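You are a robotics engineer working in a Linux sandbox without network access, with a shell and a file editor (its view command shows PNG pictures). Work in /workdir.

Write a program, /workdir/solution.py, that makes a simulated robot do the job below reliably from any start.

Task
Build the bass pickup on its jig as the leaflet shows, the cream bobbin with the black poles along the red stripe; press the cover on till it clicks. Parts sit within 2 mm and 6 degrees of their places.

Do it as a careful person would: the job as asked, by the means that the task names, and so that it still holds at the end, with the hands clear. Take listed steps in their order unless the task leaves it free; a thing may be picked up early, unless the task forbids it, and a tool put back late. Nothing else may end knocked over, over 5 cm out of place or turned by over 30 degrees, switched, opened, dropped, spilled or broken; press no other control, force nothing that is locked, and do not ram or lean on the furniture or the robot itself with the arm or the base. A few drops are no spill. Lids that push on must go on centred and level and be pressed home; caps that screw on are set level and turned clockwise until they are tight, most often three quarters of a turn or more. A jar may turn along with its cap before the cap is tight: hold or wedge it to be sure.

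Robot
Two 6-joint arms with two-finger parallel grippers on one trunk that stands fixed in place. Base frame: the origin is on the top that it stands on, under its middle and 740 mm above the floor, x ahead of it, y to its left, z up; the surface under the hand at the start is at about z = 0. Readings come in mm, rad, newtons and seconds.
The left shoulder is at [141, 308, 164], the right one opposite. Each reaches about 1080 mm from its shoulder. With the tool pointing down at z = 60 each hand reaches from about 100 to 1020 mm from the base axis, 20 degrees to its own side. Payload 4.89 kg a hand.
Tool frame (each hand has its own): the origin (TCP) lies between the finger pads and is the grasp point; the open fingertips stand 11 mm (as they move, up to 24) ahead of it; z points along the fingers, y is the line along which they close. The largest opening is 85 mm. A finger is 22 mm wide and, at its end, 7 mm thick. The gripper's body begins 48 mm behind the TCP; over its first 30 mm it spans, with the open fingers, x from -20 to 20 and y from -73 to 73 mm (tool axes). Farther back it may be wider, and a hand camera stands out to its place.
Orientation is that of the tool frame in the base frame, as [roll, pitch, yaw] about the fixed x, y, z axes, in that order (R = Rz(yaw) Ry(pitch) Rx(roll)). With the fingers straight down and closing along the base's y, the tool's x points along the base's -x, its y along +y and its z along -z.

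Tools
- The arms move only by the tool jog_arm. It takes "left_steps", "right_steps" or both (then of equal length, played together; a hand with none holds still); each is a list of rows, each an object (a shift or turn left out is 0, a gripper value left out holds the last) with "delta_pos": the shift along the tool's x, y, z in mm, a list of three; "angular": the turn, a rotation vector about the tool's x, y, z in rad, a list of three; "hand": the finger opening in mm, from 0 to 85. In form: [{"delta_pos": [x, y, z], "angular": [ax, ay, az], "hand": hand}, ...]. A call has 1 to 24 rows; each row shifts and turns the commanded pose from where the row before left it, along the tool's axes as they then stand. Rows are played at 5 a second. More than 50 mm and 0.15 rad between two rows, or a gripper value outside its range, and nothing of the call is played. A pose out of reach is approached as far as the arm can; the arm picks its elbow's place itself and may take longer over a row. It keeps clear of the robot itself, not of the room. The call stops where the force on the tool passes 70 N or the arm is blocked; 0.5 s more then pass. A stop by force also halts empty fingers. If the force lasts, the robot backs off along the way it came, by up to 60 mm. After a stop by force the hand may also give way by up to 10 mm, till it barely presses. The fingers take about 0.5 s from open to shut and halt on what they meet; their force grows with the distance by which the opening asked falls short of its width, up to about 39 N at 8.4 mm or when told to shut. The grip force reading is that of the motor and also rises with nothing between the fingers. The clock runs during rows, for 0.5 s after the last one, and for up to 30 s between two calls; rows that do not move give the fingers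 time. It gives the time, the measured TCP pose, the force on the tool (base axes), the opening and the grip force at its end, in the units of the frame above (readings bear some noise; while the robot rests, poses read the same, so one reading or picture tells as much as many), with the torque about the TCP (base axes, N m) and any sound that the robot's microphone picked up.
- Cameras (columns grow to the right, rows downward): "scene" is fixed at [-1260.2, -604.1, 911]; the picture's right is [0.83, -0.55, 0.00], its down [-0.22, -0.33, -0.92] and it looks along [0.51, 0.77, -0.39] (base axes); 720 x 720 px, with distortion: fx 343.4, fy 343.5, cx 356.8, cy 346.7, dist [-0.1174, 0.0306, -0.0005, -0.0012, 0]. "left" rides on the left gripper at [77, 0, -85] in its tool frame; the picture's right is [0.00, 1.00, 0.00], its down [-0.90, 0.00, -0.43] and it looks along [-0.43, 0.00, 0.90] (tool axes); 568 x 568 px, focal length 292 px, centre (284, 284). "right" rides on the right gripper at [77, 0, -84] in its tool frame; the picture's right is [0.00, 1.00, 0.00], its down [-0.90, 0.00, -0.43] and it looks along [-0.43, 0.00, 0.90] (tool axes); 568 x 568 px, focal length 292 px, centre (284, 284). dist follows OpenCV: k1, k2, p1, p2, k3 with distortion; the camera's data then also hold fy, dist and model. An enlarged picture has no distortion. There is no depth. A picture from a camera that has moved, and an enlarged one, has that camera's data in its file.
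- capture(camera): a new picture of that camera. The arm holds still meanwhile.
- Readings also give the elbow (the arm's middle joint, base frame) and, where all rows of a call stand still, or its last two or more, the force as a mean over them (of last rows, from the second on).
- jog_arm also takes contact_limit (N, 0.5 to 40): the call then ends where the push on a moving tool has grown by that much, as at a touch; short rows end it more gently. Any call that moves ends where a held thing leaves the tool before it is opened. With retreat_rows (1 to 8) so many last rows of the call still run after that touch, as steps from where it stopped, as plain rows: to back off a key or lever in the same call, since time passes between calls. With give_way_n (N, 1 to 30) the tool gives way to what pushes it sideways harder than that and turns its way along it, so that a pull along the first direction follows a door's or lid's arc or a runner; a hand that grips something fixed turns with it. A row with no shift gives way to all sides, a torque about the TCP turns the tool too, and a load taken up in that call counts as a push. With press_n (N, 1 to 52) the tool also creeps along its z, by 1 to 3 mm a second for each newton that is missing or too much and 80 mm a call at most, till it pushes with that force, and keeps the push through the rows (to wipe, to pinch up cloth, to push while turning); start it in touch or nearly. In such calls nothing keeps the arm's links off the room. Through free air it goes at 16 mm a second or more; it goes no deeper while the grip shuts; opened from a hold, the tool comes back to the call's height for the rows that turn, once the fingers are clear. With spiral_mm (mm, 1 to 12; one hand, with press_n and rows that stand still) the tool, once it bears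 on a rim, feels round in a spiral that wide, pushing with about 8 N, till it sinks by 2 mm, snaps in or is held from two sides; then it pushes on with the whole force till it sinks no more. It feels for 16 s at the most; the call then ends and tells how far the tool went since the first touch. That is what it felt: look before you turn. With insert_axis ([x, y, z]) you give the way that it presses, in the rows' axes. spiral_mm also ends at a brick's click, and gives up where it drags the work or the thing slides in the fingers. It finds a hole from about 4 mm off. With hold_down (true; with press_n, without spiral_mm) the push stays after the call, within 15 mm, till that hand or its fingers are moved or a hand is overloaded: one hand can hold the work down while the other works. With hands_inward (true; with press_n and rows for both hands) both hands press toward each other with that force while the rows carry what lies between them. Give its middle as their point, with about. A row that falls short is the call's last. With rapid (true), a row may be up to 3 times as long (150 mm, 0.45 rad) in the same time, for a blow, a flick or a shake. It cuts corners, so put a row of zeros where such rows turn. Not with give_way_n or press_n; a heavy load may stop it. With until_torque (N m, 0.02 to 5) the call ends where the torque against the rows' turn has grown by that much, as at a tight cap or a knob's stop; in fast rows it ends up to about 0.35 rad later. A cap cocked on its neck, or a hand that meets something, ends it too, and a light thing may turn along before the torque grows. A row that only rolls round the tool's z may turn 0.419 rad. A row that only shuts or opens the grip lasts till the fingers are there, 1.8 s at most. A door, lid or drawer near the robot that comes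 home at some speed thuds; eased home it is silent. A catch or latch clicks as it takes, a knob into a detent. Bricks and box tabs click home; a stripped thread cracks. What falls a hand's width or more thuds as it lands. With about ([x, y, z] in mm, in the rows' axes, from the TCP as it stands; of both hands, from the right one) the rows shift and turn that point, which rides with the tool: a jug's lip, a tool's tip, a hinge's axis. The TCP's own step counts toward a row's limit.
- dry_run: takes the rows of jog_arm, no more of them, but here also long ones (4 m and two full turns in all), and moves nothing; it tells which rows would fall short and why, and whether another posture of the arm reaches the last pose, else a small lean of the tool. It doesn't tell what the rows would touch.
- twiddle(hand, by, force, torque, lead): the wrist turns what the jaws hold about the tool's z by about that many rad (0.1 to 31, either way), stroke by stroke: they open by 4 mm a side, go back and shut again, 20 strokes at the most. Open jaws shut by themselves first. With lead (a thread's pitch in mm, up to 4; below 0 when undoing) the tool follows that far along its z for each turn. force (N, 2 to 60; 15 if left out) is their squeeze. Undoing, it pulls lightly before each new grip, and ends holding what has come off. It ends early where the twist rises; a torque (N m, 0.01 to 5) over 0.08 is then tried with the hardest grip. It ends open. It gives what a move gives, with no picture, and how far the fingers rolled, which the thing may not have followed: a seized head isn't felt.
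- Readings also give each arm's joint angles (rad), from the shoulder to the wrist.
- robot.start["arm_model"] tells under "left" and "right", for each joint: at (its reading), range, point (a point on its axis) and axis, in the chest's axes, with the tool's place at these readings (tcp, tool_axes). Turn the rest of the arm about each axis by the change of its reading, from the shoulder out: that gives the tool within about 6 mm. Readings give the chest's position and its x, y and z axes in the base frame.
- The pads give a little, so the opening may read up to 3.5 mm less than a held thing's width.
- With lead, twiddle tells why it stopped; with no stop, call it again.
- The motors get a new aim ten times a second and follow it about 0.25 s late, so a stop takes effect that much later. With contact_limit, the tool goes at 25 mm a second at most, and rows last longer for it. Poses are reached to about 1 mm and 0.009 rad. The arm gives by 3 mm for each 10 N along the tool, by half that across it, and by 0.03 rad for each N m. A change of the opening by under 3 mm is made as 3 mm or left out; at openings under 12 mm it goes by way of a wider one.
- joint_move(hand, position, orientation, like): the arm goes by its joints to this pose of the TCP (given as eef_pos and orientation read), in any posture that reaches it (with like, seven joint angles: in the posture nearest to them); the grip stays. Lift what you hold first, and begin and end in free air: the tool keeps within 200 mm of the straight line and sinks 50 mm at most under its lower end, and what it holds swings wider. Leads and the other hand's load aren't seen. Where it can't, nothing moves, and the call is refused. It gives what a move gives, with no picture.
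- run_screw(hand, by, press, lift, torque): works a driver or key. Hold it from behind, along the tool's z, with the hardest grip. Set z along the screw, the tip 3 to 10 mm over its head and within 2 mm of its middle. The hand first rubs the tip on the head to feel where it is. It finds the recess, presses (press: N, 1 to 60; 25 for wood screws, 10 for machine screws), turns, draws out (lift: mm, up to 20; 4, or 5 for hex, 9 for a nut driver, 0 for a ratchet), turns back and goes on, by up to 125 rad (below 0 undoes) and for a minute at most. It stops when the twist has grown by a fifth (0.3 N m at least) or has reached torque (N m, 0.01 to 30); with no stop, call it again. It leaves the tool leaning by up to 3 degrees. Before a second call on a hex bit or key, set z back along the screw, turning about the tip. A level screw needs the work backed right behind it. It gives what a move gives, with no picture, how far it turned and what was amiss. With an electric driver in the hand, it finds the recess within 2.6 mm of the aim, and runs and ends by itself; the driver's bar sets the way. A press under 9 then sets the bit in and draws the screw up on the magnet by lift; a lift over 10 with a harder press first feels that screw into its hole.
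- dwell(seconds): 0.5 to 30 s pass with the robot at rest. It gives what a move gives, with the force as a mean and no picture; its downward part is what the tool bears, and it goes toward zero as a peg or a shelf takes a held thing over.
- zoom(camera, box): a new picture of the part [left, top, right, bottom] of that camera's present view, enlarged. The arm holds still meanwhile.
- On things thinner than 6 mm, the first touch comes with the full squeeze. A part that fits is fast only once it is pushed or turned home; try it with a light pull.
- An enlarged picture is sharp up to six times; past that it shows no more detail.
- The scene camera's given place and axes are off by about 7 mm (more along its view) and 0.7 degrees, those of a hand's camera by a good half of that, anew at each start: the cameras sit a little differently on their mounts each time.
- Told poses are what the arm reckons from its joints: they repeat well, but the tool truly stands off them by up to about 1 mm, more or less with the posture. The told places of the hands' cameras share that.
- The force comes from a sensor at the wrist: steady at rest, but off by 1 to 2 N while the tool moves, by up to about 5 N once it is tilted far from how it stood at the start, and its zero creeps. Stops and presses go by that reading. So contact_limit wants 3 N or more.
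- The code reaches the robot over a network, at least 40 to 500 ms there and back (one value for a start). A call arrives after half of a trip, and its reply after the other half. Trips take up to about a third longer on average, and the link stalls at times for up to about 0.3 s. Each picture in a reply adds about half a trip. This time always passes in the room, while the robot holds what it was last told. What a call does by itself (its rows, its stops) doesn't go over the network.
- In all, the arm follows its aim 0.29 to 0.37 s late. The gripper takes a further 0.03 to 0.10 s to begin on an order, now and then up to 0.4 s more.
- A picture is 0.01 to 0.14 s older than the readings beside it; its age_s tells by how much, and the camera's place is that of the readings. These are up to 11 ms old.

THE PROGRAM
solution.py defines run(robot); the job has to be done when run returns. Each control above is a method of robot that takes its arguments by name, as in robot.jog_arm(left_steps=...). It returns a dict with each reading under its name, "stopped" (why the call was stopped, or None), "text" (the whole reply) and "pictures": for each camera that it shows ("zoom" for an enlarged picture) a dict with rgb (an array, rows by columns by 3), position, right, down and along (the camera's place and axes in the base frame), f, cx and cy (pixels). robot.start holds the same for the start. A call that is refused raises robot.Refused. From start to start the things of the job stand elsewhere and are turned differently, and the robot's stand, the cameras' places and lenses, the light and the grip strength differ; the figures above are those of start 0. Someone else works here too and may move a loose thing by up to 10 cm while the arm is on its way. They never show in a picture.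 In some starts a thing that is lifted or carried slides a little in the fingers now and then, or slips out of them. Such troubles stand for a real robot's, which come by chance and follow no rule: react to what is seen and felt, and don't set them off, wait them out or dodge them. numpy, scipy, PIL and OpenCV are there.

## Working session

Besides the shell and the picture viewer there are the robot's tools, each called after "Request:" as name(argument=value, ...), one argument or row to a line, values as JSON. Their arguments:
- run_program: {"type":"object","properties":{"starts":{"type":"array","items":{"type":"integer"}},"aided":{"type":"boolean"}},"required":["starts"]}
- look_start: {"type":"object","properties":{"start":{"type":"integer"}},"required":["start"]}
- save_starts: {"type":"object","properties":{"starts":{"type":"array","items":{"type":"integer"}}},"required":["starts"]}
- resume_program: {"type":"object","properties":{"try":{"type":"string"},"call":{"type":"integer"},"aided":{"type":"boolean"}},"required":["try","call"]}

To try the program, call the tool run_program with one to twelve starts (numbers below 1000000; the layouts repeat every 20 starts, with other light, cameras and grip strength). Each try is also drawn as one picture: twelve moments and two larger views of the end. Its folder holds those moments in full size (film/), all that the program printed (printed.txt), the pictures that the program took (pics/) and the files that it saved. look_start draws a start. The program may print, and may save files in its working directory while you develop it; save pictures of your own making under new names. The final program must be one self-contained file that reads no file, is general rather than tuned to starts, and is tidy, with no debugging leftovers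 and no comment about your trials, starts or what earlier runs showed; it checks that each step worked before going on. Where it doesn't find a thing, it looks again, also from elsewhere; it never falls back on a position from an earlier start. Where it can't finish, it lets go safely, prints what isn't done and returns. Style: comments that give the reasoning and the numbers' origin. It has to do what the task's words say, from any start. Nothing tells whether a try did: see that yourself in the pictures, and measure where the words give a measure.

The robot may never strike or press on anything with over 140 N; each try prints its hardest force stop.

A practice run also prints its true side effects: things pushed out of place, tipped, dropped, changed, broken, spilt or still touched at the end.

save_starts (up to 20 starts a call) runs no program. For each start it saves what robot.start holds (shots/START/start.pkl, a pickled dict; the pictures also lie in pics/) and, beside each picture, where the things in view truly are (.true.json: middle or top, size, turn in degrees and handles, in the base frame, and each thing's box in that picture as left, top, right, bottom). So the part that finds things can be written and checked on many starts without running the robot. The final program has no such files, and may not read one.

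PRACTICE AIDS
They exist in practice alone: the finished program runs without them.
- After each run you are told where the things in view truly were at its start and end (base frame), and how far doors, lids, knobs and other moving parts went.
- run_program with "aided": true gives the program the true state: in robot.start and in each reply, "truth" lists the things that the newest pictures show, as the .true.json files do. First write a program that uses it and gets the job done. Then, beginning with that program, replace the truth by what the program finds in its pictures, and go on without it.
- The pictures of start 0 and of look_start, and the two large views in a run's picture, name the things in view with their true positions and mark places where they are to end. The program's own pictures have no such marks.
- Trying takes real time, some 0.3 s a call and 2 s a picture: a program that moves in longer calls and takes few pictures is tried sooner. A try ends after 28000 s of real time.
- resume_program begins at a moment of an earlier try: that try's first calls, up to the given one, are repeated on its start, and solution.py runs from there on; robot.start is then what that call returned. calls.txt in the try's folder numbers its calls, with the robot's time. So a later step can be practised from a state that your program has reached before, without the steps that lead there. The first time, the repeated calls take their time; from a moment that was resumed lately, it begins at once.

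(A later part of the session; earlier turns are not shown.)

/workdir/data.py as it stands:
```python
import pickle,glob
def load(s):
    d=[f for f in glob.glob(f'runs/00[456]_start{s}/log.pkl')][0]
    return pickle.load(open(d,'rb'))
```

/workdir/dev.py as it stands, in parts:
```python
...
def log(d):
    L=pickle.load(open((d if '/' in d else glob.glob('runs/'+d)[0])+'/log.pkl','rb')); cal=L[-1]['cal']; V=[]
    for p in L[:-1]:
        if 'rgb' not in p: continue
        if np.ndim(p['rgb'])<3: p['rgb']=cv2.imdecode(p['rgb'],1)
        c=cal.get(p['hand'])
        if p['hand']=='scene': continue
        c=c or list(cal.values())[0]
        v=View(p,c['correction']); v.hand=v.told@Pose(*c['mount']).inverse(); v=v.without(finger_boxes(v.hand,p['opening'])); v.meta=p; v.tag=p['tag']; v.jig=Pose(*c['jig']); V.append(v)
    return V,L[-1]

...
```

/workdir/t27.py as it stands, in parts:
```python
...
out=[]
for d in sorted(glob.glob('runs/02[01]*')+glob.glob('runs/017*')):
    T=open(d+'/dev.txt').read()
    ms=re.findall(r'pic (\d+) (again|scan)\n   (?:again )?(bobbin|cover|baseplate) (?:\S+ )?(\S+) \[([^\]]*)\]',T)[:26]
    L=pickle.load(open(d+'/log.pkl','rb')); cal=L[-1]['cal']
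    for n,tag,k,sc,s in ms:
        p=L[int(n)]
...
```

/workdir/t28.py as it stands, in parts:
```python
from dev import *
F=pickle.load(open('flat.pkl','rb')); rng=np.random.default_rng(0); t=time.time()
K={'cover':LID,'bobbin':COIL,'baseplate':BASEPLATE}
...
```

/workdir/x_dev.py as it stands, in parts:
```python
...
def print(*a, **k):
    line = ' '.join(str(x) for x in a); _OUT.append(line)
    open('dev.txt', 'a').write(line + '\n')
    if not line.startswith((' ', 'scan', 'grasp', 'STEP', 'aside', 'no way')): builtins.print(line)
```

```bash
cd /workdir && cat > t29.py <<'E'
from dev import *
import re
out=[]; flats=[]
for d in sorted(glob.glob('runs/02[0134]*')+glob.glob('runs/017*')):
    T=open(d+'/dev.txt').read()
    ms=re.findall(r'pic (\d+) (again|scan)\n   (?:again )?pole (?:\S+ )?(\S+) \[([^\]]*)\].* (\S+)\n',T)
    fs=re.findall(r'pic (\d+) (again|scan)\n   (?:again )?(bobbin|cover|baseplate) (?:\S+ )?(\S+) \[([^\]]*)\]',T)[:16]
    L=pickle.load(open(d+'/log.pkl','rb')); cal=L[-1]['cal']
    for n,tag,sc,s,sh in ms:
        if float(sc)<.45: continue
        p=L[int(n)]; s=np.array(s.split(),float)
        ts=[t for t in p['truth'] or [] if 'pole' in t['name'] and np.linalg.norm(np.subtract(t['centre'],s[:3]))<12]
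        name=min(ts,key=lambda t:np.linalg.norm(np.subtract(t['centre'],s[:3])))['name'][:3] if ts else '?'
        out.append((d,int(n),tag,float(sc),p,cal[p['hand']],s,None if sh=='None' else float(sh),name))
    for n,tag,k,sc,s in fs:
        p=L[int(n)]; flats.append((d,int(n),tag,k,float(sc),p,cal[p['hand']],np.array(s.split(),float)))
    del L
pickle.dump(out,open('pol.pkl','wb')); pickle.dump(flats,open('flat.pkl','wb')); print(len(out),len(flats))
for tag in('scan','again'):
  for ly in(0,1):
    for nm in('bla','sil','?'):
        v=sorted(o[7] for o in out if o[2]==tag and (abs(o[6][4])>45)==ly and o[8]==nm and o[7] is not None)
        no=sum(o[2]==tag and (abs(o[6][4])>45)==ly and o[8]==nm and o[7] is None for o in out)
        print(tag,'lying' if ly else 'stand',nm,len(v),'none',no,np.array(v[:6]),np.array(v[-8:]))
E
python3 t29.py
```

```text
1067 444
scan stand bla 104 none 34 [0.14 0.14 0.14 0.14 0.14 0.15] [0.51 0.52 0.52 0.53 0.53 0.57 0.6  0.64]
scan stand sil 109 none 28 [0.63 0.64 0.65 0.65 0.66 0.67] [1.15 1.15 1.15 1.19 1.22 1.24 1.39 1.52]
scan stand ? 5 none 8 [0.19 0.93 0.99 1.01 2.06] [0.19 0.93 0.99 1.01 2.06]
scan lying bla 10 none 0 [0.12 0.14 0.15 0.16 0.17 0.17] [0.15 0.16 0.17 0.17 0.18 0.19 0.2  0.21]
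scan lying sil 11 none 0 [0.66 0.66 0.68 0.72 0.72 0.75] [0.72 0.72 0.75 0.77 0.85 0.9  0.96 1.16]
scan lying ? 12 none 1 [0.67 0.7  0.72 0.72 0.73 0.73] [0.73 0.73 0.75 0.76 0.8  1.   1.04 1.13]
again stand bla 321 none 34 [0.14 0.15 0.15 0.16 0.16 0.16] [0.53 0.54 0.54 0.54 0.54 0.55 0.56 0.66]
again stand sil 303 none 19 [0.5  0.51 0.52 0.52 0.59 0.6 ] [1.13 1.13 1.13 1.17 1.19 1.2  1.23 1.24]
again stand ? 2 none 0 [0.19 0.8 ] [0.19 0.8 ]
again lying bla 28 none 0 [0.08 0.12 0.15 0.18 0.19 0.19] [0.3  0.3  0.31 0.32 0.34 0.36 0.38 0.82]
again lying sil 37 none 0 [0.51 0.57 0.63 0.63 0.67 0.71] [1.34 1.36 1.45 1.52 1.57 1.71 1.82 2.56]
again lying ? 1 none 0 [0.96] [0.96]
```

```bash
cd /workdir && ls && wc -l src/*.py && cat build.sh && cat x_dev.py
```

```text
__pycache__
base.py
bob.pkl
build.sh
cal.pkl
cand.pkl
cand2.pkl
col.pkl
crops.pkl
data.py
dev.py
ed.py
flat.pkl
jig.pkl
lib.py
m1.png
m2.png
m3.png
mont.py
pics
pol.pkl
poles.txt
runs
shots
show.sh
solution.py
src
start0
summ.py
t1.py
t10.py
t11.py
t12.py
t13.py
t14.py
t15.py
t16.py
t17.py
t18.py
t19.py
t2.py
t20.py
t21.py
t22.py
t23.py
t24.py
t25.py
t26.py
t27.py
t28.py
t29.py
t3.py
t4.py
t5.py
t6.py
t7.py
t8.py
t9.py
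trouble.sh
vis.py
x_dev.py
x_e1.py
x_e2.py
x_e3.py
x_e4.py
x_e5.py
x_e6.py
x_reach.py
x_surv.py
   46 src/a_head.py
  187 src/b_geometry.py
  191 src/c_vision.py
   46 src/d_bench.py
  217 src/d_finding.py
   87 src/d_things.py
  177 src/e_arm.py
   95 src/f_grasps.py
   64 src/f_hold.py
  633 src/g_job.py
 1743 total
#!/bin/bash
# usage: build.sh [experiment file]
cd /workdir; cat src/[a-w]_*.py > lib.py; if [ -n "$1" ]; then cat lib.py "$@" > solution.py; else cp lib.py solution.py; fi; python3 -m py_compile solution.py


# ---- dev only
import pickle
np.set_printoptions(precision=2, suppress=True, linewidth=170)
LOG = []
class Spy:
    def __init__(s, robot):
        s.r = robot; s.start = robot.start; s.Refused = robot.Refused; s.truth = {}; s.pic = None; s.n = 0; s.last = robot.start
    def __getattr__(s, k):
        f = getattr(s.r, k)
        def g(**kw):
            if s.n == 1150:
                s.n += 1; raise Unfinished('dev call limit')
            r = f(**kw); s.n += 1
            if k in ('jog_arm', 'dwell'): s.last = r
            if k in ('zoom', 'capture'):
                h = kw['camera']; p = dict(r['pictures']['zoom' if k == 'zoom' else h]); t = r.get('truth')
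                t = t['things'] if isinstance(t, dict) else t
                p.update(hand=h, eef=s.last.get(h + '_eef_pos'), ori=s.last.get(h + '_orientation'), opening=s.last.get(h + '_opening'), truth=t, tag=TAG[0], call=s.n)
                p['rgb'] = cv2.imencode('.png', np.asarray(p['rgb'], np.uint8))[1]; LOG.append(p); s.things = t; print('      pic', len(LOG) - 1, TAG[0])
            return r
        return g
TAG = ['']
def save(): pickle.dump(LOG, open('log.pkl', 'wb'))
import warnings; warnings.simplefilter("ignore")
def six(p):
    return np.r_[p.p, np.degrees(Rotation.from_matrix(p.R).as_euler('ZYX'))]
def info(job):
    LOG.append(dict(tag='info', cal={a.side: dict(correction=a.correction, jig=(a.jig.p, a.jig.R), mount=(a.mount.p, a.mount.R), bias=a.bias) for a in job.arms if hasattr(a, 'jig')})); save()
def say(r, h):
    print('   ', r['clock'], r[h+'_eef_pos'], r[h+'_force'], r[h+'_opening'], r['stopped'], [l for l in r['text'].split('\n') if not any(l.startswith(k) for k in ('left', 'right', 'clock', 'chest', 'head pan', 'stopped'))])
def tr(robot, *names):
    for t in robot.things or []:
        if any(n in t['name'] for n in names): print('    truth', t['name'], t['centre'], t['yaw'], t['tilt'], t['foot_top_z'])

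import builtins
_OUT = []
def print(*a, **k):
    line = ' '.join(str(x) for x in a); _OUT.append(line)
    open('dev.txt', 'a').write(line + '\n')
    if not line.startswith((' ', 'scan', 'grasp', 'STEP', 'aside', 'no way')): builtins.print(line)
```

```bash
cd /workdir && cat src/a_head.py src/b_geometry.py src/c_vision.py
```

```text
"""Build a bass pickup on its jig, in the leaflet's order.

    1. baseplate onto the jig's two pins
    2. both bobbins into its pockets, the cream one along the red stripe
    3. silver poles into the black bobbin, then black poles into the cream one
    4. cover on top, pressed till it clicks

Things are found by matching the edges of their known shapes in the pictures of
the hand cameras, which are first calibrated on the jig. Each part is looked at
again just before it is gripped, once more in the fingers, and when it is in
place; whatever is not where it should be is searched for anew.

Lengths are in mm, angles in rad, forces in N. Every frame, the hand's too, is
upright when its angles are zero: x ahead, y to the left, z up.
"""
import contextlib
import copy
import math

import cv2
import numpy as np
from scipy.optimize import least_squares
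from scipy.spatial.transform import Rotation

# The workpieces, as measured in enlarged pictures. A part's frame lies in the
# middle of its underside, with x along its length.
TRAY = (89.5, 49.3, 9.0)        # baseplate without its ears
WALL, FLOOR = 2.0, 3.0
EAR_SPAN, EAR_WIDTH = 120.0, 16.0
EAR_HOLE = 4.8
BOBBIN = (85.0, 21.0, 13.0)
BOBBIN_HOLE = 9.7
COVER = (90.2, 49.8, 9.4)
COVER_HOLE = 10.6
POLE_RADIUS, POLE_LENGTH, POLE_CHAMFER = 4.75, 17.0, 0.7
HOLES = (-28.5, -9.5, 9.5, 28.5)    # along a bobbin
ROW = 11.8                      # a bobbin's distance from the pickup's middle

# The fixture. The jig's frame lies in the middle of its top, with x along the
# line of the pins and y away from the red stripe.
JIG = (139.0, 78.0)
JIG_TOP = 29.0                  # above the table
PIN_X, PIN_RADIUS, PIN_HEIGHT = 52.5, 2.0, 8.0
STRIPE = (120.0, 7.0)
STRIPE_Y, STRIPE_Z = -34.0, 0.4
BOARD_TOP = 9.0


# ---------------------------------------------------------------- geometry

def wrap(angle, period=2 * math.pi):
    """The equal angle that lies nearest to zero."""
    return (angle + period / 2) % period - period / 2


def unit(vectors):
    return vectors / np.linalg.norm(vectors, axis=-1, keepdims=True)


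class Pose:
    """A frame: its origin p and its axes, the columns of R."""

    def __init__(self, p, R):
        self.p, self.R = np.array(p, float), R

    @classmethod
    def of(cls, x=0.0, y=0.0, z=0.0, yaw=0.0, pitch=0.0, roll=0.0):
        return cls([x, y, z], Rotation.from_euler('ZYX', [yaw, pitch, roll]).as_matrix())

    def __matmul__(self, other):
        """Another frame, or points, given in this frame's axes."""
        if isinstance(other, Pose):
            return Pose(self.p + self.R @ other.p, self.R @ other.R)
        return self.p + np.asarray(other, float) @ self.R.T

    def inverse(self):
        return Pose(-self.p @ self.R, self.R.T)

    def shifted(self, offset):
        """Shifted along the base's axes."""
        return Pose(self.p + offset, self.R)

    def nudged(self, six):
        """Shifted along and turned about its own axes."""
        return self @ Pose(six[:3], Rotation.from_rotvec(six[3:6]).as_matrix())

    @property
    def yaw(self):
        return math.atan2(self.R[1, 0], self.R[0, 0])

    @property
    def tilt(self):
        return math.acos(min(1.0, self.R[2, 2]))


# An edge is an array of rows [point, tangent]. Outlines run anticlockwise and
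# holes clockwise, so the material always lies to the left of the tangent.

def segment(a, b, spacing=2.0):
    a, b = np.array(a, float), np.array(b, float)
    count = max(2, int(np.linalg.norm(b - a) / spacing))
    along = (np.arange(count)[:, None] + 1) / (count + 1)
    return np.hstack([a + (b - a) * along, np.tile(unit(b - a), (count, 1))])


def arc(x, y, z, radius, count, start=0.0, sweep=2 * math.pi):
    angle = start + sweep * (np.arange(count) + 0.5) / count
    cos, sin, way = np.cos(angle), np.sin(angle), np.sign(sweep)
    return np.stack([x + radius * cos, y + radius * sin, np.full(count, z),
                     -way * sin, way * cos, np.zeros(count)], axis=1)


def hole(x, y, z, diameter, count=16):
    return arc(x, y, z, diameter / 2, count, sweep=-2 * math.pi)


def rectangle(x, y, z, length, width, spacing=2.0):
    """A negative width makes it run clockwise."""
    corners = [(x + i * length / 2, y + j * width / 2, z)
               for i, j in ((-1, -1), (1, -1), (1, 1), (-1, 1))]
    return np.vstack([segment(corners[i - 1], corners[i], spacing) for i in range(4)])


def bobbin_edges():
    length, width, top = BOBBIN
    x, r = (length - width) / 2, width / 2
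    return np.vstack([segment((-x, -r, top), (x, -r, top), 3), segment((x, r, top), (-x, r, top), 3),
                      arc(x, 0, top, r, 12, -math.pi / 2, math.pi),
                      arc(-x, 0, top, r, 12, math.pi / 2, math.pi)]
                     + [hole(at, 0, top, BOBBIN_HOLE) for at in HOLES])


def cover_edges():
    length, width, top = COVER
    return np.vstack([rectangle(0, 0, top, length, width, 3)]
                     + [hole(x, y, top, COVER_HOLE, 12) for x in HOLES for y in (-ROW, ROW)])


def baseplate_edges():
    length, width, top = TRAY
    edges = [rectangle(0, 0, top, length, width, 3)]
    for side in (-1, 1):
        edges.append(rectangle(0, side * ROW, top, length - 2 * WALL, 1.5 * WALL - width / 2, 4))
        root, end, y = side * (length / 2 + 4), side * EAR_SPAN / 2, side * EAR_WIDTH / 2
        corners = [(root, -y, FLOOR), (end, -y, FLOOR), (end, y, FLOOR), (root, y, FLOOR)]
        edges += [segment(a, b, 1.5) for a, b in zip(corners, corners[1:])]
        edges.append(hole(side * PIN_X, 0, FLOOR, EAR_HOLE))
    return np.vstack(edges)


def pole_edges(eye):
    """What an eye at this place in the pole's frame sees of it. The frame lies
    in the pole's middle, with z along its axis."""
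    up = math.copysign(1, eye[2])
    face, rim = up * POLE_LENGTH / 2, up * (POLE_LENGTH / 2 - POLE_CHAMFER)
    bearing, aside = math.atan2(eye[1], eye[0]), math.hypot(eye[0], eye[1])
    slant = math.atan2(aside, abs(eye[2] - face))
    edges = [arc(0, 0, rim, POLE_RADIUS, 12, bearing - math.pi / 2, math.pi)]
    if slant < 0.8:     # the far half of a 45 degree chamfer is still in sight
        edges.append(arc(0, 0, rim, POLE_RADIUS, 12, bearing + math.pi / 2, math.pi))
    else:               # and from here on, the chamfer at the other end
        edges.append(arc(0, 0, -face, POLE_RADIUS - POLE_CHAMFER, 10, bearing - 1.2, 2.4))
    if slant < 1.45:
        edges.append(arc(0, 0, face, POLE_RADIUS - POLE_CHAMFER, 20))
    else:
        edges.append(arc(0, 0, face, POLE_RADIUS - POLE_CHAMFER, 10, bearing - 1.2, 2.4))
    if slant > 0.15:    # the side shows
        half = math.acos(POLE_RADIUS / aside)
        for way in (-1, 1):
            x, y = (POLE_RADIUS * f(bearing + way * half) for f in (math.cos, math.sin))
            edges.append(segment((x, y, way * -rim), (x, y, way * rim), 1 / math.sin(slant)))
        edges.append(arc(0, 0, -rim, POLE_RADIUS, 12, bearing - half, 2 * half))
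    return np.vstack(edges)


def seen_from(shape, pose, eye):
    """Points and tangents, in the base frame, of a shape: its edges, or a
    function that gives them for the place of the eye."""
    edges = shape(pose.inverse() @ eye) if callable(shape) else shape
    return pose @ edges[:, :3], edges[:, 3:] @ pose.R.T


class Box:
    """A block, given by two corners in some frame."""

    def __init__(self, frame, low, high):
        self.pose = frame @ Pose.of(*np.add(low, high) / 2)
        self.half = np.abs(np.subtract(high, low)) / 2
        self.top = self.pose.p[2] + np.abs(self.pose.R[2]) @ self.half

    def lattice(self, counts, grown=0.0):
        axes = [np.linspace(-half, half, count) for half, count in zip(self.half + grown, counts)]
        return self.pose @ np.stack(np.meshgrid(*axes), axis=-1).reshape(-1, 3)

    def sides(self):
        """Its four upright faces, as thin blocks."""
        x, y, z = self.half
        return [Box(self.pose, (i * x, j * y, -z), (-j * x, i * y, z)) for i in (-1, 1) for j in (-1, 1)]

    def distance(self, points):
        """How far each point is outside the block; below zero inside it."""
        beyond = np.abs(self.pose.inverse() @ points) - self.half
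        return np.linalg.norm(np.maximum(beyond, 0), axis=-1) + np.minimum(beyond.max(axis=-1), 0)


def round_block(frame, radius, bottom, top):
    """An upright cylinder, as the four boxes that make up an octagon."""
    return [Box(frame @ Pose.of(yaw=turn), (-radius, -0.414 * radius, bottom), (radius, 0.414 * radius, top))
            for turn in np.arange(4) * math.pi / 4]


def fingertip(opening):
    """How far the fingertips stand ahead of the TCP. They swing on 57 mm links:
    11 mm ahead when open, as the data sheet says, and 24.6 by touch when nearly shut."""
    return 11.0 + 57.15 * (math.sqrt(1 - (opening / 114.3 - 0.094) ** 2) - 0.759)


def finger_boxes(hand, opening):
    """The pads, the fingers behind them, their links and the palm."""
    inner, tip = opening / 2, -fingertip(opening)
    boxes = []
    for side in (-1, 1):
        boxes += [Box(hand, (-11, side * inner, tip), (11, side * (inner + 7.5), tip + 7)),
                  Box(hand, (-11, side * inner, tip + 7), (11, side * (inner + 14), tip + 41)),
                  Box(hand, (-19, side * inner, tip + 41), (19, side * (inner / 2 + 42), 48)),
                  Box(hand, (-20, 0, 48), (20, side * 73, 80))]
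    return boxes


STRIPE_SIDES, STRIPE_ENDS = (edges[np.abs(edges[:, 3 + axis]) > 0.5] for axis, edges in enumerate(
    rectangle(0, STRIPE_Y, STRIPE_Z, *STRIPE, spacing) for spacing in (2.0, 1.0)))
STRIPE_EDGES = np.vstack([STRIPE_SIDES, STRIPE_ENDS])
BASEPLATE_EDGES, BOBBIN_EDGES, COVER_EDGES = baseplate_edges(), bobbin_edges(), cover_edges()


# ------------------------------------------------------------------ vision

def sample(image, pixels):
    pixels = pixels.astype(np.float32)
    return cv2.remap(image, pixels[..., 0], pixels[..., 1], cv2.INTER_LINEAR,
                     borderMode=cv2.BORDER_REPLICATE)


def told_pose(picture):
    axes = np.array([picture['right'], picture['down'], picture['along']]).T
    return Pose(picture['position'], Rotation.from_matrix(axes).as_matrix())


class View:
    """A hand camera's picture, with the pose that it was taken from."""

    def __init__(self, picture, correction):
        self.rgb = np.asarray(picture['rgb'], np.float32)
        # On a log scale an edge is as strong in a shadow as in the light; the
        # 30 keeps the grain of black things from being blown up.
        self.tone = np.log(cv2.GaussianBlur(self.rgb, (0, 0), 1.0) + 30)
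        self.f = picture['f']
        self.centre = np.array([picture['cx'], picture['cy']]) - 0.5
        self.told = told_pose(picture)
        self.camera = self.told.nudged(correction)
        self.open = np.zeros(self.rgb.shape[:2], np.uint8)    # 1 where the picture is to be used
        self.open[3:-3, 3:-3] = 1

    def without(self, boxes, grown=1.0):
        """The same view, blind where these blocks show in it."""
        other = copy.copy(self)
        other.open = self.open.copy()
        for box in boxes:
            points = box.lattice((5, 5, 5), grown)
            points = points[(points - self.camera.p) @ self.camera.R[:, 2] > 15]
            if len(points):
                cv2.fillConvexPoly(other.open, cv2.convexHull(np.rint(self.project(points)).astype(np.int32)), 0)
        return other

    def project(self, points):
        local = (points - self.camera.p) @ self.camera.R
        return self.centre + self.f * local[..., :2] / np.maximum(local[..., 2:], 1e-6)

    def on_plane(self, pixels, z):
        """The points at height z that these pixels show."""
        flat = (np.asarray(pixels, float) - self.centre) / self.f
        rays = np.concatenate([flat, np.ones_like(flat[..., :1])], axis=-1) @ self.camera.R.T
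        return self.camera.p + rays * (z - self.camera.p[2]) / rays[..., 2:]

    def pixel_size(self, point):
        return float(np.linalg.norm(point - self.camera.p)) / self.f

    def shows(self, points):
        column, row = np.moveaxis(np.clip(np.rint(self.project(points)), 0, len(self.open) - 1), -1, 0)
        return self.open[row.astype(int), column.astype(int)] > 0

    def from_above(self, centre, half, cell):
        """The level square around a point, redrawn in cells as seen from straight
        above. Gives the tones and the cells' places; rows follow x, columns y."""
        steps = np.arange(-half, half + 1) * cell
        grid = centre + np.stack(np.meshgrid(steps, steps, [0.0], indexing='ij'), axis=-1)[:, :, 0]
        blur = 0.5 * cell / self.pixel_size(centre)
        tone = cv2.GaussianBlur(self.tone, (0, 0), blur) if blur > 0.7 else self.tone
        return sample(tone, self.project(grid)), grid


def edge_directions(tone):
    """The direction of the colour edge at each cell, as the cosine and sine of
    twice its angle, so that dark on light equals light on dark. The length
    runs from 0 on plain ground to 1 at a strong edge."""
    tone = cv2.GaussianBlur(tone, (0, 0), 0.7)
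    along_x, along_y = np.gradient(tone, axis=(0, 1))
    xx, yy, xy = ((a * b).sum(axis=-1) for a, b in
                  ((along_x, along_x), (along_y, along_y), (along_x, along_y)))
    # A step in tone of 0.025 a cell is just clear of grain and wood figure, but shadows
    # reach that too; a quarter of the length is kept for edges that are much stronger.
    weight = 0.75 / (xx + yy + 0.025 ** 2) + 0.25 / (xx + yy + 0.2 ** 2)
    return np.dstack([yy - xx, -2 * xy]) * weight[..., None]


def matches(view, shape, pose, radius, turns=(0.0,), cell=1.0, allowed=None, count=1, apart=12.0):
    """Slide a shape over its level, up to radius either way, turned by each of the
    turns. Gives the best few (score, pose); the score is 1 if all edges show as they
    should. allowed tells for an array of places whether the shape may lie there."""
    eye, stencils = view.camera.p, []
    level = seen_from(shape, pose, eye)[0][:, 2].max()
    anchor = np.array([*pose.p[:2], level])
    for turn in turns:
        turned = Pose(pose.p, Pose.of(yaw=turn).R @ pose.R)
        points, tangents = seen_from(shape, turned, eye)
        flat = view.on_plane(view.project(points), level)
        ahead = view.on_plane(view.project(points + 0.1 * tangents), level) - flat
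        stencils.append((turned.R, (flat - anchor)[:, :2] / cell, 2 * np.arctan2(ahead[:, 1], ahead[:, 0])))
    size = int(max(np.abs(offsets).max() for _, offsets, _ in stencils)) + 2
    tone, grid = view.from_above(anchor, int(radius / cell) + size, cell)
    field = (edge_directions(tone) * view.shows(grid)[..., None]).astype(np.float32)
    places = grid[size:-size, size:-size] - anchor + pose.p
    maps = []
    for _, offsets, angles in stencils:
        stencil = np.zeros((2 * size + 1, 2 * size + 1, 2), np.float32)
        rows, columns = np.rint(offsets + size).astype(int).T
        np.add.at(stencil, (rows, columns), np.stack([np.cos(angles), np.sin(angles)], axis=1))
        maps.append(cv2.matchTemplate(field, stencil, cv2.TM_CCORR) / len(angles))
    scores, best_turn = np.max(maps, axis=0), np.argmax(maps, axis=0)
    if allowed is not None:
        scores[~allowed(places)] = -1
    found = []
    for _ in range(count):
        at = np.unravel_index(scores.argmax(), scores.shape)
        found.append((float(scores[at]), Pose(places[at], stencils[best_turn[at]][0])))
        scores[np.linalg.norm(places - places[at], axis=-1) < apart] = -1
    return found


def slopes(view, points, tangents, reach):
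    """How fast the tone changes along a line across each expected edge point, so many pixels
    either way. Gives the points' pixels, the lines' directions, the steps along them and the slopes."""
    pixels = view.project(points)
    along = unit(view.project(points + 0.1 * tangents) - pixels)
    across = along[:, ::-1] * [-1, 1]
    steps = np.arange(-reach - 1, reach + 1.01, 0.5)
    lines = pixels[:, None] + steps[:, None] * across[:, None]
    profile = sum(sample(view.tone, lines + side * along[:, None]) for side in (-1.5, 0, 1.5)) / 3
    return pixels, across, steps[1:-1], np.linalg.norm(profile[:, 2:] - profile[:, :-2], axis=-1)


def trace(view, points, tangents, reach):
    """Search across each expected edge point for the real edge. Gives where
    it is, its normal, and whether there is a clear one."""
    pixels, across, steps, slope = slopes(view, points, tangents, reach)
    before, here, after = slope[:, :-2], slope[:, 1:-1], slope[:, 2:]
    # Of several edges, a near one is preferred to a somewhat stronger far one.
    merit = here * ((here >= before) & (here >= after)) / (1 + 2 * (steps[1:-1] / reach) ** 2)
    at = np.arange(len(points)), merit.argmax(axis=1)
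    curve = np.minimum(before[at] - 2 * here[at] + after[at], -1e-9)
    offset = steps[1:-1][at[1]] + 0.25 * np.clip((before[at] - after[at]) / curve, -1, 1)
    return pixels + across * offset[:, None], across, merit[at] > 0.012


LEVEL = np.array([3, 3, 0.05, 0.001, 0.001, 0.05])      # the spread of what can only slide and turn
FREE = np.array([3, 3, 5, 0.1, 0.1, 0.05])              # and of what may also lie aslant


def refine(views, shape, guess, spread, reach=2.0):
    """The pose at which a shape's edges best lie on those in the views. spread
    is how far the guess may be off, along and about its own axes; reach, in mm,
    is how far the first search for the edges goes."""
    state = np.zeros(7)
    # Blur makes bright things look larger; the seventh unknown is that growth, in pixels.
    spread = np.append(spread, 0.5)
    for narrowing in (1.0, 0.6, 0.35, 0.2):
        pose, traced = guess.nudged(state * spread), []
        for view in views:
            points, tangents = seen_from(shape, pose, view.camera.p)
            pixels = max(2.0, narrowing * reach / view.pixel_size(pose.p))
            found, across, clear = trace(view, points, tangents, pixels)
            clear &= view.shows(points)
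            traced.append((view, pose.inverse() @ points[clear], found[clear], across[clear],
                           max(0.5, pixels / 4)))

        def misfit(trial):
            moved = guess.nudged(trial * spread)
            errors = [(((view.project(moved @ points) - found) * across).sum(axis=1)
                       + trial[6] * spread[6]) / scale for view, points, found, across, scale in traced]
            # Cauchy's loss, for the edges alone: a wrong edge soon stops pulling.
            errors = np.concatenate(errors)
            return np.concatenate([np.sign(errors) * np.sqrt(np.log1p(errors ** 2)), trial])

        state = least_squares(misfit, state, method='lm', max_nfev=80).x
    return guess.nudged(state * spread)


def support(view, shape, pose, slack=0.35, least=0.3):
    """The share of a shape's visible edge that has a picture's edge within slack mm."""
    points, tangents = seen_from(shape, pose, view.camera.p)
    seen = view.shows(points)
    if seen.mean() < least:
        return 0.0
    pixels = max(1.0, slack / view.pixel_size(pose.p))
    found, _, clear = trace(view, points[seen], tangents[seen], 2 * pixels)
    return float((clear & (np.linalg.norm(found - view.project(points[seen]), axis=1) < pixels)).mean())


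def crispness(view, shape, pose):
    """The share of a shape's edge that shows as a sharp one; that of a shadow is some mm wide."""
    points, tangents = seen_from(shape, pose, view.camera.p)
    _, _, steps, slope = slopes(view, points, tangents, 7)
    peak = slope[:, np.abs(steps) <= 2].max(axis=1)
    return float(((peak > 0.02) & (peak > 4 * np.percentile(slope, 25, axis=1)) & view.shows(points)).mean())
```

```bash
cd /workdir && cat src/d_bench.py src/d_finding.py src/d_things.py
```

```text
# --------------------------------------------------------------- the bench

class Bench:
    """All that stands fixed: the parts board with the jig, the leaflet and the mast.
    The figures are those of the board, measured from its jig."""

    BOARD = ((-230, -115), (230, 175))
    LEVELS = (0.0, BOARD_TOP, 17.0, JIG_TOP)    # table, board, holders and rests, jig
    LEAFLET_FOOT = 188.0        # it leans away from there, 265 high over 193

    def __init__(self, jig):
        self.frame = Pose.of(*jig.p[:2], 0, jig.yaw)
        (x0, y0), (x1, y1) = self.BOARD

        def block(low, high):
            return Box(self.frame, low, high)

        self.board = block((x0, y0, -50), (x1, y1, BOARD_TOP))
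        self.table = Box(Pose.of(), (-2000, -2000, -100), (2000, 2000, 0))
        self.rim = block((x0 + 1.5, y0 + 1.5, 0), (x1 - 1.5, y1 - 1.5, BOARD_TOP)).sides()
        self.holders = [block((side * 112.5, -72.5, BOARD_TOP), (side * 192.5, 7.5, 17)) for side in (-1, 1)]
        self.rests = [block((x - 4, 73, BOARD_TOP), (x + 4, 137, 17)) for x in (-179, -131)]
        slope = self.frame @ Pose.of(y=self.LEAFLET_FOOT, roll=math.atan2(265, 193))
        self.leaflet = Box(slope, (-245, 0, -150), (245, 330, 0))
        self.mast = [*round_block(Pose.of(), 58, 0, 45), *round_block(Pose.of(), 42, 0, 95),
                     Box(Pose.of(), (-70, -28, 90), (78, 28, 106)), Box(Pose.of(), (-30, -22, 100), (35, 22, 900))]
        self.put_jig(jig)

    def put_jig(self, pose):
        """The jig stands loose on the board."""
        self.jig = Box(pose, (-JIG[0] / 2, -JIG[1] / 2, BOARD_TOP - JIG_TOP), (JIG[0] / 2, JIG[1] / 2, 0))
        self.fixtures = [self.jig, *self.holders, *self.rests, self.leaflet, *self.mast]
        # What of them has edges like a pole's: all but the bare tops, on which one may have been dropped.
        self.clutter = [*self.rests, self.leaflet, *self.mast, *self.jig.sides(),
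                        Box(pose, (-STRIPE[0] / 2, STRIPE_Y - STRIPE[1] / 2, 0), (STRIPE[0] / 2, STRIPE_Y + STRIPE[1] / 2, 0)),
                        *(Box(pose, (x - 2, -2, 0), (x + 2, 2, PIN_HEIGHT)) for x in (-PIN_X, PIN_X))]
        for holder in self.holders:
            self.clutter += holder.sides() + [Box(holder.pose, (x - 5, y - 5, 3), (x + 5, y + 5, 4))
                                              for x in (-22, 22) for y in (-22, 22)]

    def ground(self, point):
        """The height that something at this place would rest on."""
        return max(box.top for box in (self.table, self.board, self.jig, *self.holders)
                   if box.distance(np.array([*point[:2], box.top - 1])) < 0)


# ---------------------------------------------------------- finding things

def in_red(view):
    """The view with redness for its tone: about 0.9 on the stripe, and 0.2 or less on wood, brass and steel."""
    red, green, blue = np.moveaxis(view.tone, -1, 0)
    other = copy.copy(view)
    other.tone = np.dstack([red - green - np.maximum(green - blue, 0)] * 3)
    return other


def find_jig(view):
    """The jig's pose from its stripe, or None."""
    red = in_red(view).tone[..., 0]
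    level = JIG_TOP + STRIPE_Z
    count, labels = cv2.connectedComponents((red > max(0.25, 0.5 * np.percentile(red, 99.9))).astype(np.uint8))
    for label in np.argsort(-np.bincount(labels.ravel(), minlength=count))[1:6]:
        patch = view.on_plane(np.argwhere(labels == label)[:, ::-1], level)[:, :2]
        corners = cv2.boxPoints(cv2.minAreaRect(patch.astype(np.float32)))
        short, long = sorted(np.diff(corners[:3], axis=0), key=np.linalg.norm)
        scale = STRIPE[0] / np.linalg.norm(long)
        if abs(scale - 1) > 0.15 or not 3 < np.linalg.norm(short) < 12:
            continue
        # Its length tells its distance better than a camera does that is not calibrated yet.
        middle = view.camera.p + scale * (np.append(corners.mean(axis=0), level) - view.camera.p)
        # The stripe looks the same both ways round; the jig's outline tells which is right.
        outline = rectangle(0, 0, 0, *JIG)
        ways = [Pose.of(*middle, math.atan2(long[1], long[0]) + turn) @ Pose.of(0, -STRIPE_Y, -STRIPE_Z)
                for turn in (0, math.pi)]
        return max(ways, key=lambda way: matches(view, outline, way, 4, cell=2.0)[0][0])
    return None


def calibrate(views):
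    """The correction to the camera's told pose (in its own axes) with which all
    views agree on the stripe, and the jig's pose. None if they do not agree."""
    traced, jig = [], None
    for view in views:
        rough = find_jig(view)
        if rough is None:
            continue
        red, jig = in_red(view), jig or Pose.of(*rough.p[:2], JIG_TOP, rough.yaw)
        rough = rough if rough.R[0] @ jig.R[0] > 0 else rough @ Pose.of(y=2 * STRIPE_Y, yaw=math.pi)
        # Each view is traced by itself first, as they still differ by up to 15 mm.
        rough = refine([red], STRIPE_EDGES, rough, [5, 5, 10, 0.01, 0.03, 0.05], reach=3.0)
        points, tangents = seen_from(STRIPE_EDGES, rough, None)
        found, across, clear = trace(red, points, tangents, 3.0)
        clear &= view.shows(points)
        traced.append((view, STRIPE_EDGES[clear, :3], found[clear], across[clear]))
    if len(traced) < len(views) - 1:
        return None

    def misfit(trial):
        moved = jig.nudged([trial[6], trial[7], 0, 0, 0, trial[8]])
        errors = []
        for view, points, found, across in traced:
            view.camera = view.told.nudged(trial)
            errors.append(((view.project(moved @ points) - found) * across).sum(axis=1) + trial[9])
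        return np.concatenate(errors)

    best = least_squares(misfit, np.zeros(10), loss='soft_l1', f_scale=0.3, x_scale='jac')
    jig = jig.nudged([best.x[6], best.x[7], 0, 0, 0, best.x[8]])
    # The ends are judged by themselves: short as they are, they alone fix the distance.
    for edges in (STRIPE_SIDES, STRIPE_ENDS):
        print('   calibration', np.array([support(in_red(view), edges, jig, 0.6) for view in views]))  #dev
        if np.mean([support(in_red(view), edges, jig, 0.6) for view, *_ in traced]) < 0.8:
            return None
    return best.x[:6], jig


def pole_top_edges(eye):
    """A standing pole, with little weight on its side: a silver one mirrors the ground there."""
    edges = pole_edges(eye)
    top = edges[:, 2] >= POLE_LENGTH / 2 - POLE_CHAMFER - 1e-6
    return np.vstack([edges[top], edges[~top][::3]])


def lying_silver_edges(eye):
    """A lying pole, with its frame's x downward, whose flanks mirror the ground and vanish in it.
    What shows instead are the two lines where it mirrors the horizon."""
    edges, end = pole_edges(eye), math.copysign(POLE_LENGTH / 2 - POLE_CHAMFER, eye[2])
    lines = []
    for way in (-1, 1):
        angle = (math.atan2(eye[1], eye[0]) % (2 * math.pi) + math.pi + way * math.pi / 2) / 2
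        x, y = POLE_RADIUS * math.cos(angle), POLE_RADIUS * math.sin(angle)
        lines.append(segment((x, y, way * -end), (x, y, way * end), 0.7))
    return np.vstack([edges[np.abs(edges[:, 5]) < 0.9], *lines])


def pole_guesses(place, ground):
    """(shape, pose, turns, spread) for a pole that stands, and for a black and a silver one that lie, at a place."""
    lying = (Pose.of(*place[:2], ground + POLE_RADIUS, pitch=math.pi / 2), np.arange(18) * math.pi / 18,
             [0.05, 1, 1, 0.1, 0.001, 0.001])
    return ((pole_top_edges, Pose.of(*place[:2], ground + POLE_LENGTH / 2), (0.0,), [1, 1, 0.05, 0.001, 0.001, 0.001]),
            (pole_edges, *lying), (lying_silver_edges, *lying))


def pole_candidates(view, bench):
    """(score, place) of all that may be a pole, in a view that is blind to the known things."""
    found, tile = [], 90
    corners = np.array([[i, j, 0] for i in (-1, 0, 1) for j in (-1, 0, 1)]) * tile / 2
    rimless = view.without(bench.rim, 3.0)      # the board's rim looks like a lying pole's sides
    for x in np.arange(-90, 600, tile):
        for y in np.arange(-540, 600, tile):
            middle = np.array([x, y, 0.0])
            # Beyond 50 degrees from the plumb line the picture gets too coarse.
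            near = np.linalg.norm((middle - view.camera.p)[:2]) < 1.2 * view.camera.p[2]
            if near and view.shows(middle + corners).any():
                for shape, pose, turns, _ in pole_guesses(middle, min(bench.ground(middle), BOARD_TOP)):
                    found += matches(rimless if pose.tilt else view, shape, pose, tile / 2, turns[::2], count=4)
    return [(score, pose.p) for score, pose in found if score > 0.3]


def find_pole(view, bench, place, radius, sight=None):
    """The best (score, pose) of a pole, standing or lying, near a place in an enlarged view.
    sight is the line (eye, direction) along which it was seen from elsewhere."""
    def best_on(level, around, reach):
        # Its shadow and its chamfer give good matches 1 or 2 mm beside the right one; sharpness decides.
        found = []
        for shape, guess, turns, spread in pole_guesses(view.on_plane(view.project(around), level + 7), level):
            for score, pose in matches(view, shape, guess, reach, turns, cell=0.5, count=5, apart=0.9):
                pose = refine([view], shape, pose, spread, reach=0.6)
                found.append(((score + crispness(view, shape, pose)) / 2, pose))
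        return max(found, key=lambda entry: entry[0])

    first = min(bench.LEVELS, key=lambda level: abs(level + 7 - place[2]))
    score, pose = best_on(first, place, radius)

    # One picture only gives a line of sight. The pole is where that line meets ground of
    # the right height; near an edge two levels may do, and the other line of sight decides.
    def doubt(level):
        spot = view.on_plane(view.project(pose.p), pose.p[2] - first + level)
        aside = np.linalg.norm(np.cross(spot - sight[0], sight[1])) if sight else 0.0
        grounded = [bench.ground(spot + step) == level for step in arc(0, 0, 0, 2, 4)[:, :3]]
        return 20 * (not any(grounded)) + min(aside, 10) + abs(level - first) / 9

    level = min(bench.LEVELS, key=doubt)
    return (score, pose) if level == first else best_on(level, pose.p, 5.0)


def side_shade(view, pose):
    """How bright a pole's side is against the ground. Silver mirrors it at 0.7 or more, black steel
    at under 0.55; the top does not tell, as a black one glares grey. None if the side is not in sight."""
    eye = pose.inverse() @ view.camera.p
    if math.hypot(eye[0], eye[1]) < 0.25 * abs(eye[2]):
        return None
    angle, along = np.meshgrid(math.atan2(eye[1], eye[0]) + np.linspace(-0.8, 0.8, 9), np.linspace(-5, 4, 7))
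    normals = np.stack([np.cos(angle), np.sin(angle), 0 * angle], axis=-1) @ pose.R.T
    side = pose.p + POLE_RADIUS * normals + np.multiply.outer(along * np.sign(eye[2]), pose.R[:, 2])
    if pose.tilt < 0.8:
        # The very spots that it mirrors: by the board's edge the ground is light on one side and dark on the other.
        rays = side - view.camera.p
        rays -= 2 * (rays * normals).sum(axis=-1, keepdims=True) * normals
        ground, share = side + rays * (pose.p[2] - POLE_LENGTH / 2 - side[..., 2:]) / rays[..., 2:], 50
    else:
        # A lying one mirrors the lamps along its back, so its darker parts count.
        ground, share = (pose.p + arc(0, 0, -POLE_RADIUS, 16, 32)[:, :3])[None], 25
    if view.shows(side).mean() < 0.5 or view.shows(ground).mean() < 0.4:
        return None
    pole, around = (sample(view.rgb.mean(axis=-1), view.project(points))[view.shows(points)] for points in (side, ground))
    return float(np.percentile(pole, share) / np.median(around))


def copper_end(view, pose):
    """1 or -1: the end of a bobbin at which the winding shows inside the last hole."""
    eye, red = pose.inverse() @ view.camera.p, in_red(view).tone[..., 0]

    def lining(end):
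        x = end * HOLES[-1]
        far = math.atan2(-eye[1], x - eye[0])
        wall = np.array([arc(x, 0, BOBBIN[2] - depth, BOBBIN_HOLE / 2, 7, far - 0.8, 1.6)[:, :3] for depth in (3, 4.5, 6)])
        return np.median(sample(red, view.project(pose @ wall)))

    print('   lining %.2f %.2f' % (lining(1), lining(-1)))  #dev
    return max((1, -1), key=lining)


def flat_candidates(view, kind):
    """(score, pose) of the likeliest places for a flat part in a wide view."""
    middle = view.on_plane(np.array([0.5, 0.35]) * len(view.open), BOARD_TOP)
    allowed = None
    if kind is BASEPLATE:
        # Its straight edges could be anything's, but brass is yellower than any wood:
        # green over blue is 0.5 or more in tone, the table's and the holders' under 0.46.
        yellow = cv2.blur(view.tone[..., 1] - view.tone[..., 2], (9, 9))
        limit = np.percentile(yellow[view.open > 0], 90) + 0.1

        def allowed(places):
            return sample(yellow, view.project(places)) > limit
    return matches(view, kind.edges, Pose.of(*middle), 1.1 * view.camera.p[2], np.arange(36) * math.pi / 36,
                   cell=2.0, allowed=allowed, count=3)


def find_flat(view, bench, kind, guess, radius, turn):
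    """The best (support, pose) of a flat part near a guess, in an enlarged view. It may
    lie on any level from the table to the jig, or aslant across the board's edge."""
    turns = np.arange(-turn, turn + 0.01, 0.035)
    rough = []
    for z in (guess.p[2], *np.arange(0, JIG_TOP + 10, 4.5)):
        start = Pose(view.on_plane(view.project(guess.p), z), guess.R)
        # A row of holes also fits one hole off, so the search goes that far along it.
        rough += matches(view, kind.edges, start, 22, turns,
                         allowed=lambda places: np.abs((start.inverse() @ places)[..., 1]) < radius)
    best = (0.0, guess)
    for _, pose in sorted(rough, key=lambda found: -found[0])[:3]:
        # A wide reach finds a tilted part, but may be drawn off by other edges.
        for start in (pose, refine([view], kind.edges, pose, FREE, 3.0)):
            fit = refine([view], kind.edges, start, FREE, 1.0)
            best = max(best, (support(view, kind.edges, fit), fit), key=lambda found: found[0])
    # One picture tells height and tilt only roughly, so flat on a known level is preferred.
    score, pose = best
    level = min(bench.LEVELS, key=lambda z: abs(z - pose.p[2]))
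    top = view.on_plane(view.project(pose @ [0, 0, kind.size[2]]), level + kind.size[2])
    flat = refine([view], kind.edges, Pose.of(*top[:2], level, pose.yaw), LEVEL, reach=1.5)
    flat_score = support(view, kind.edges, flat)
    return (flat_score, flat) if flat_score > score - 0.12 else best


# ------------------------------------------------------- things and steps

class Kind:
    def __init__(self, name, size, edges, top, sure=0.6):
        self.name, self.size, self.edges = name, size, edges
        self.top = top      # the height of its top in its own frame
        self.sure = sure    # the score that shadows and other things' edges do not reach


BASEPLATE = Kind('baseplate', TRAY, BASEPLATE_EDGES, TRAY[2])
COIL = Kind('bobbin', BOBBIN, BOBBIN_EDGES, BOBBIN[2])
LID = Kind('cover', COVER, COVER_EDGES, COVER[2])
POLE = Kind('pole', (2 * POLE_RADIUS, 2 * POLE_RADIUS, POLE_LENGTH), pole_edges, POLE_LENGTH / 2, sure=0.47)


class Thing:
    def __init__(self, kind, pose, view):
        self.kind, self.pose = kind, pose
        self.sight = view.camera.p, unit(pose.p - view.camera.p)
        self.shades = []        # from each look: above 0 speaks for a light colour, below for black
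        self.failures = 0
        self.note_colour(view)

    @property
    def light(self):
        """Cream or silver rather than black, by the last and closest looks; None if that is not known."""
        return bool(np.median(self.shades[1:][-3:] or self.shades) > 0) if self.shades else None

    def may_be(self, light):
        """The first look is from afar, and may mistake the colour."""
        return len(self.shades) < 2 or self.light == light

    @property
    def lying(self):
        return self.kind is POLE and abs(self.pose.R[2, 2]) < 0.7

    def boxes(self, pose=None):
        pose = pose or self.pose
        half = np.array(self.kind.size) / 2
        if self.kind is POLE:
            return [Box(pose, -half, half)]
        boxes = [Box(pose, half * [-1, -1, 0], half * [1, 1, 2])]
        if self.kind is BASEPLATE:
            boxes.append(Box(pose, (-EAR_SPAN / 2, -EAR_WIDTH / 2, 0), (EAR_SPAN / 2, EAR_WIDTH / 2, FLOOR)))
        return boxes

    def note_colour(self, view):
        if self.kind is POLE:
            shade = side_shade(view, self.pose)
            # On a lying pole, glare and the mirrored hand can go either way; it tells for sure once it stands.
            if shade is not None and not (self.lying and 0.35 < shade < 0.7):
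                self.shades.append(math.log(shade / 0.63))
        elif self.kind is COIL:
            between = self.pose @ np.array([[[x, y, BOBBIN[2]] for x in (-19, 0, 19) for y in (-6, 0, 6)]])
            self.shades.append(math.log(np.median(sample(view.rgb.mean(axis=-1), view.project(between))) / 100))


DEPTH = 7.0     # of a grasp: most of a flat part's side, with 2 mm left under the fingertips


class Step:
    """A part of the pickup and its seat.

    hosts   the earlier steps whose parts carry it; none for the jig
    place   its seat in their frame
    entry   how high over its seat it meets the rim that it has to pass
    under   how high over the jig there is something under the fingertips
    depth   how far down from its top the fingers take it
    """

    def __init__(self, name, kind, light, hosts, place, entry, under, depth=DEPTH):
        self.name, self.kind, self.light, self.hosts = name, kind, light, hosts
        self.place, self.entry, self.under, self.depth = Pose.of(*place), entry, under, depth


POCKET = TRAY[2] - FLOOR
STEPS = [
    Step('baseplate', BASEPLATE, None, (), (0, 0, 0), PIN_HEIGHT, 0),
    Step('cream bobbin', COIL, True, (0,), (0, -ROW, FLOOR), POCKET, TRAY[2]),
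    # One finger comes down on the first bobbin, so the second is taken by its very top.
    Step('black bobbin', COIL, False, (0,), (0, ROW, FLOOR), POCKET, FLOOR + BOBBIN[2], depth=3.7),
    *(Step('silver pole', POLE, True, (2,), (x, 0, POLE_LENGTH / 2), BOBBIN[2], FLOOR + POLE_LENGTH) for x in HOLES),
    *(Step('black pole', POLE, False, (1,), (x, 0, POLE_LENGTH / 2), BOBBIN[2], FLOOR + POLE_LENGTH) for x in HOLES),
    Step('cover', LID, None, (1, 2), (0, 0, POCKET), BOBBIN[2] - POCKET, 0),
]
```

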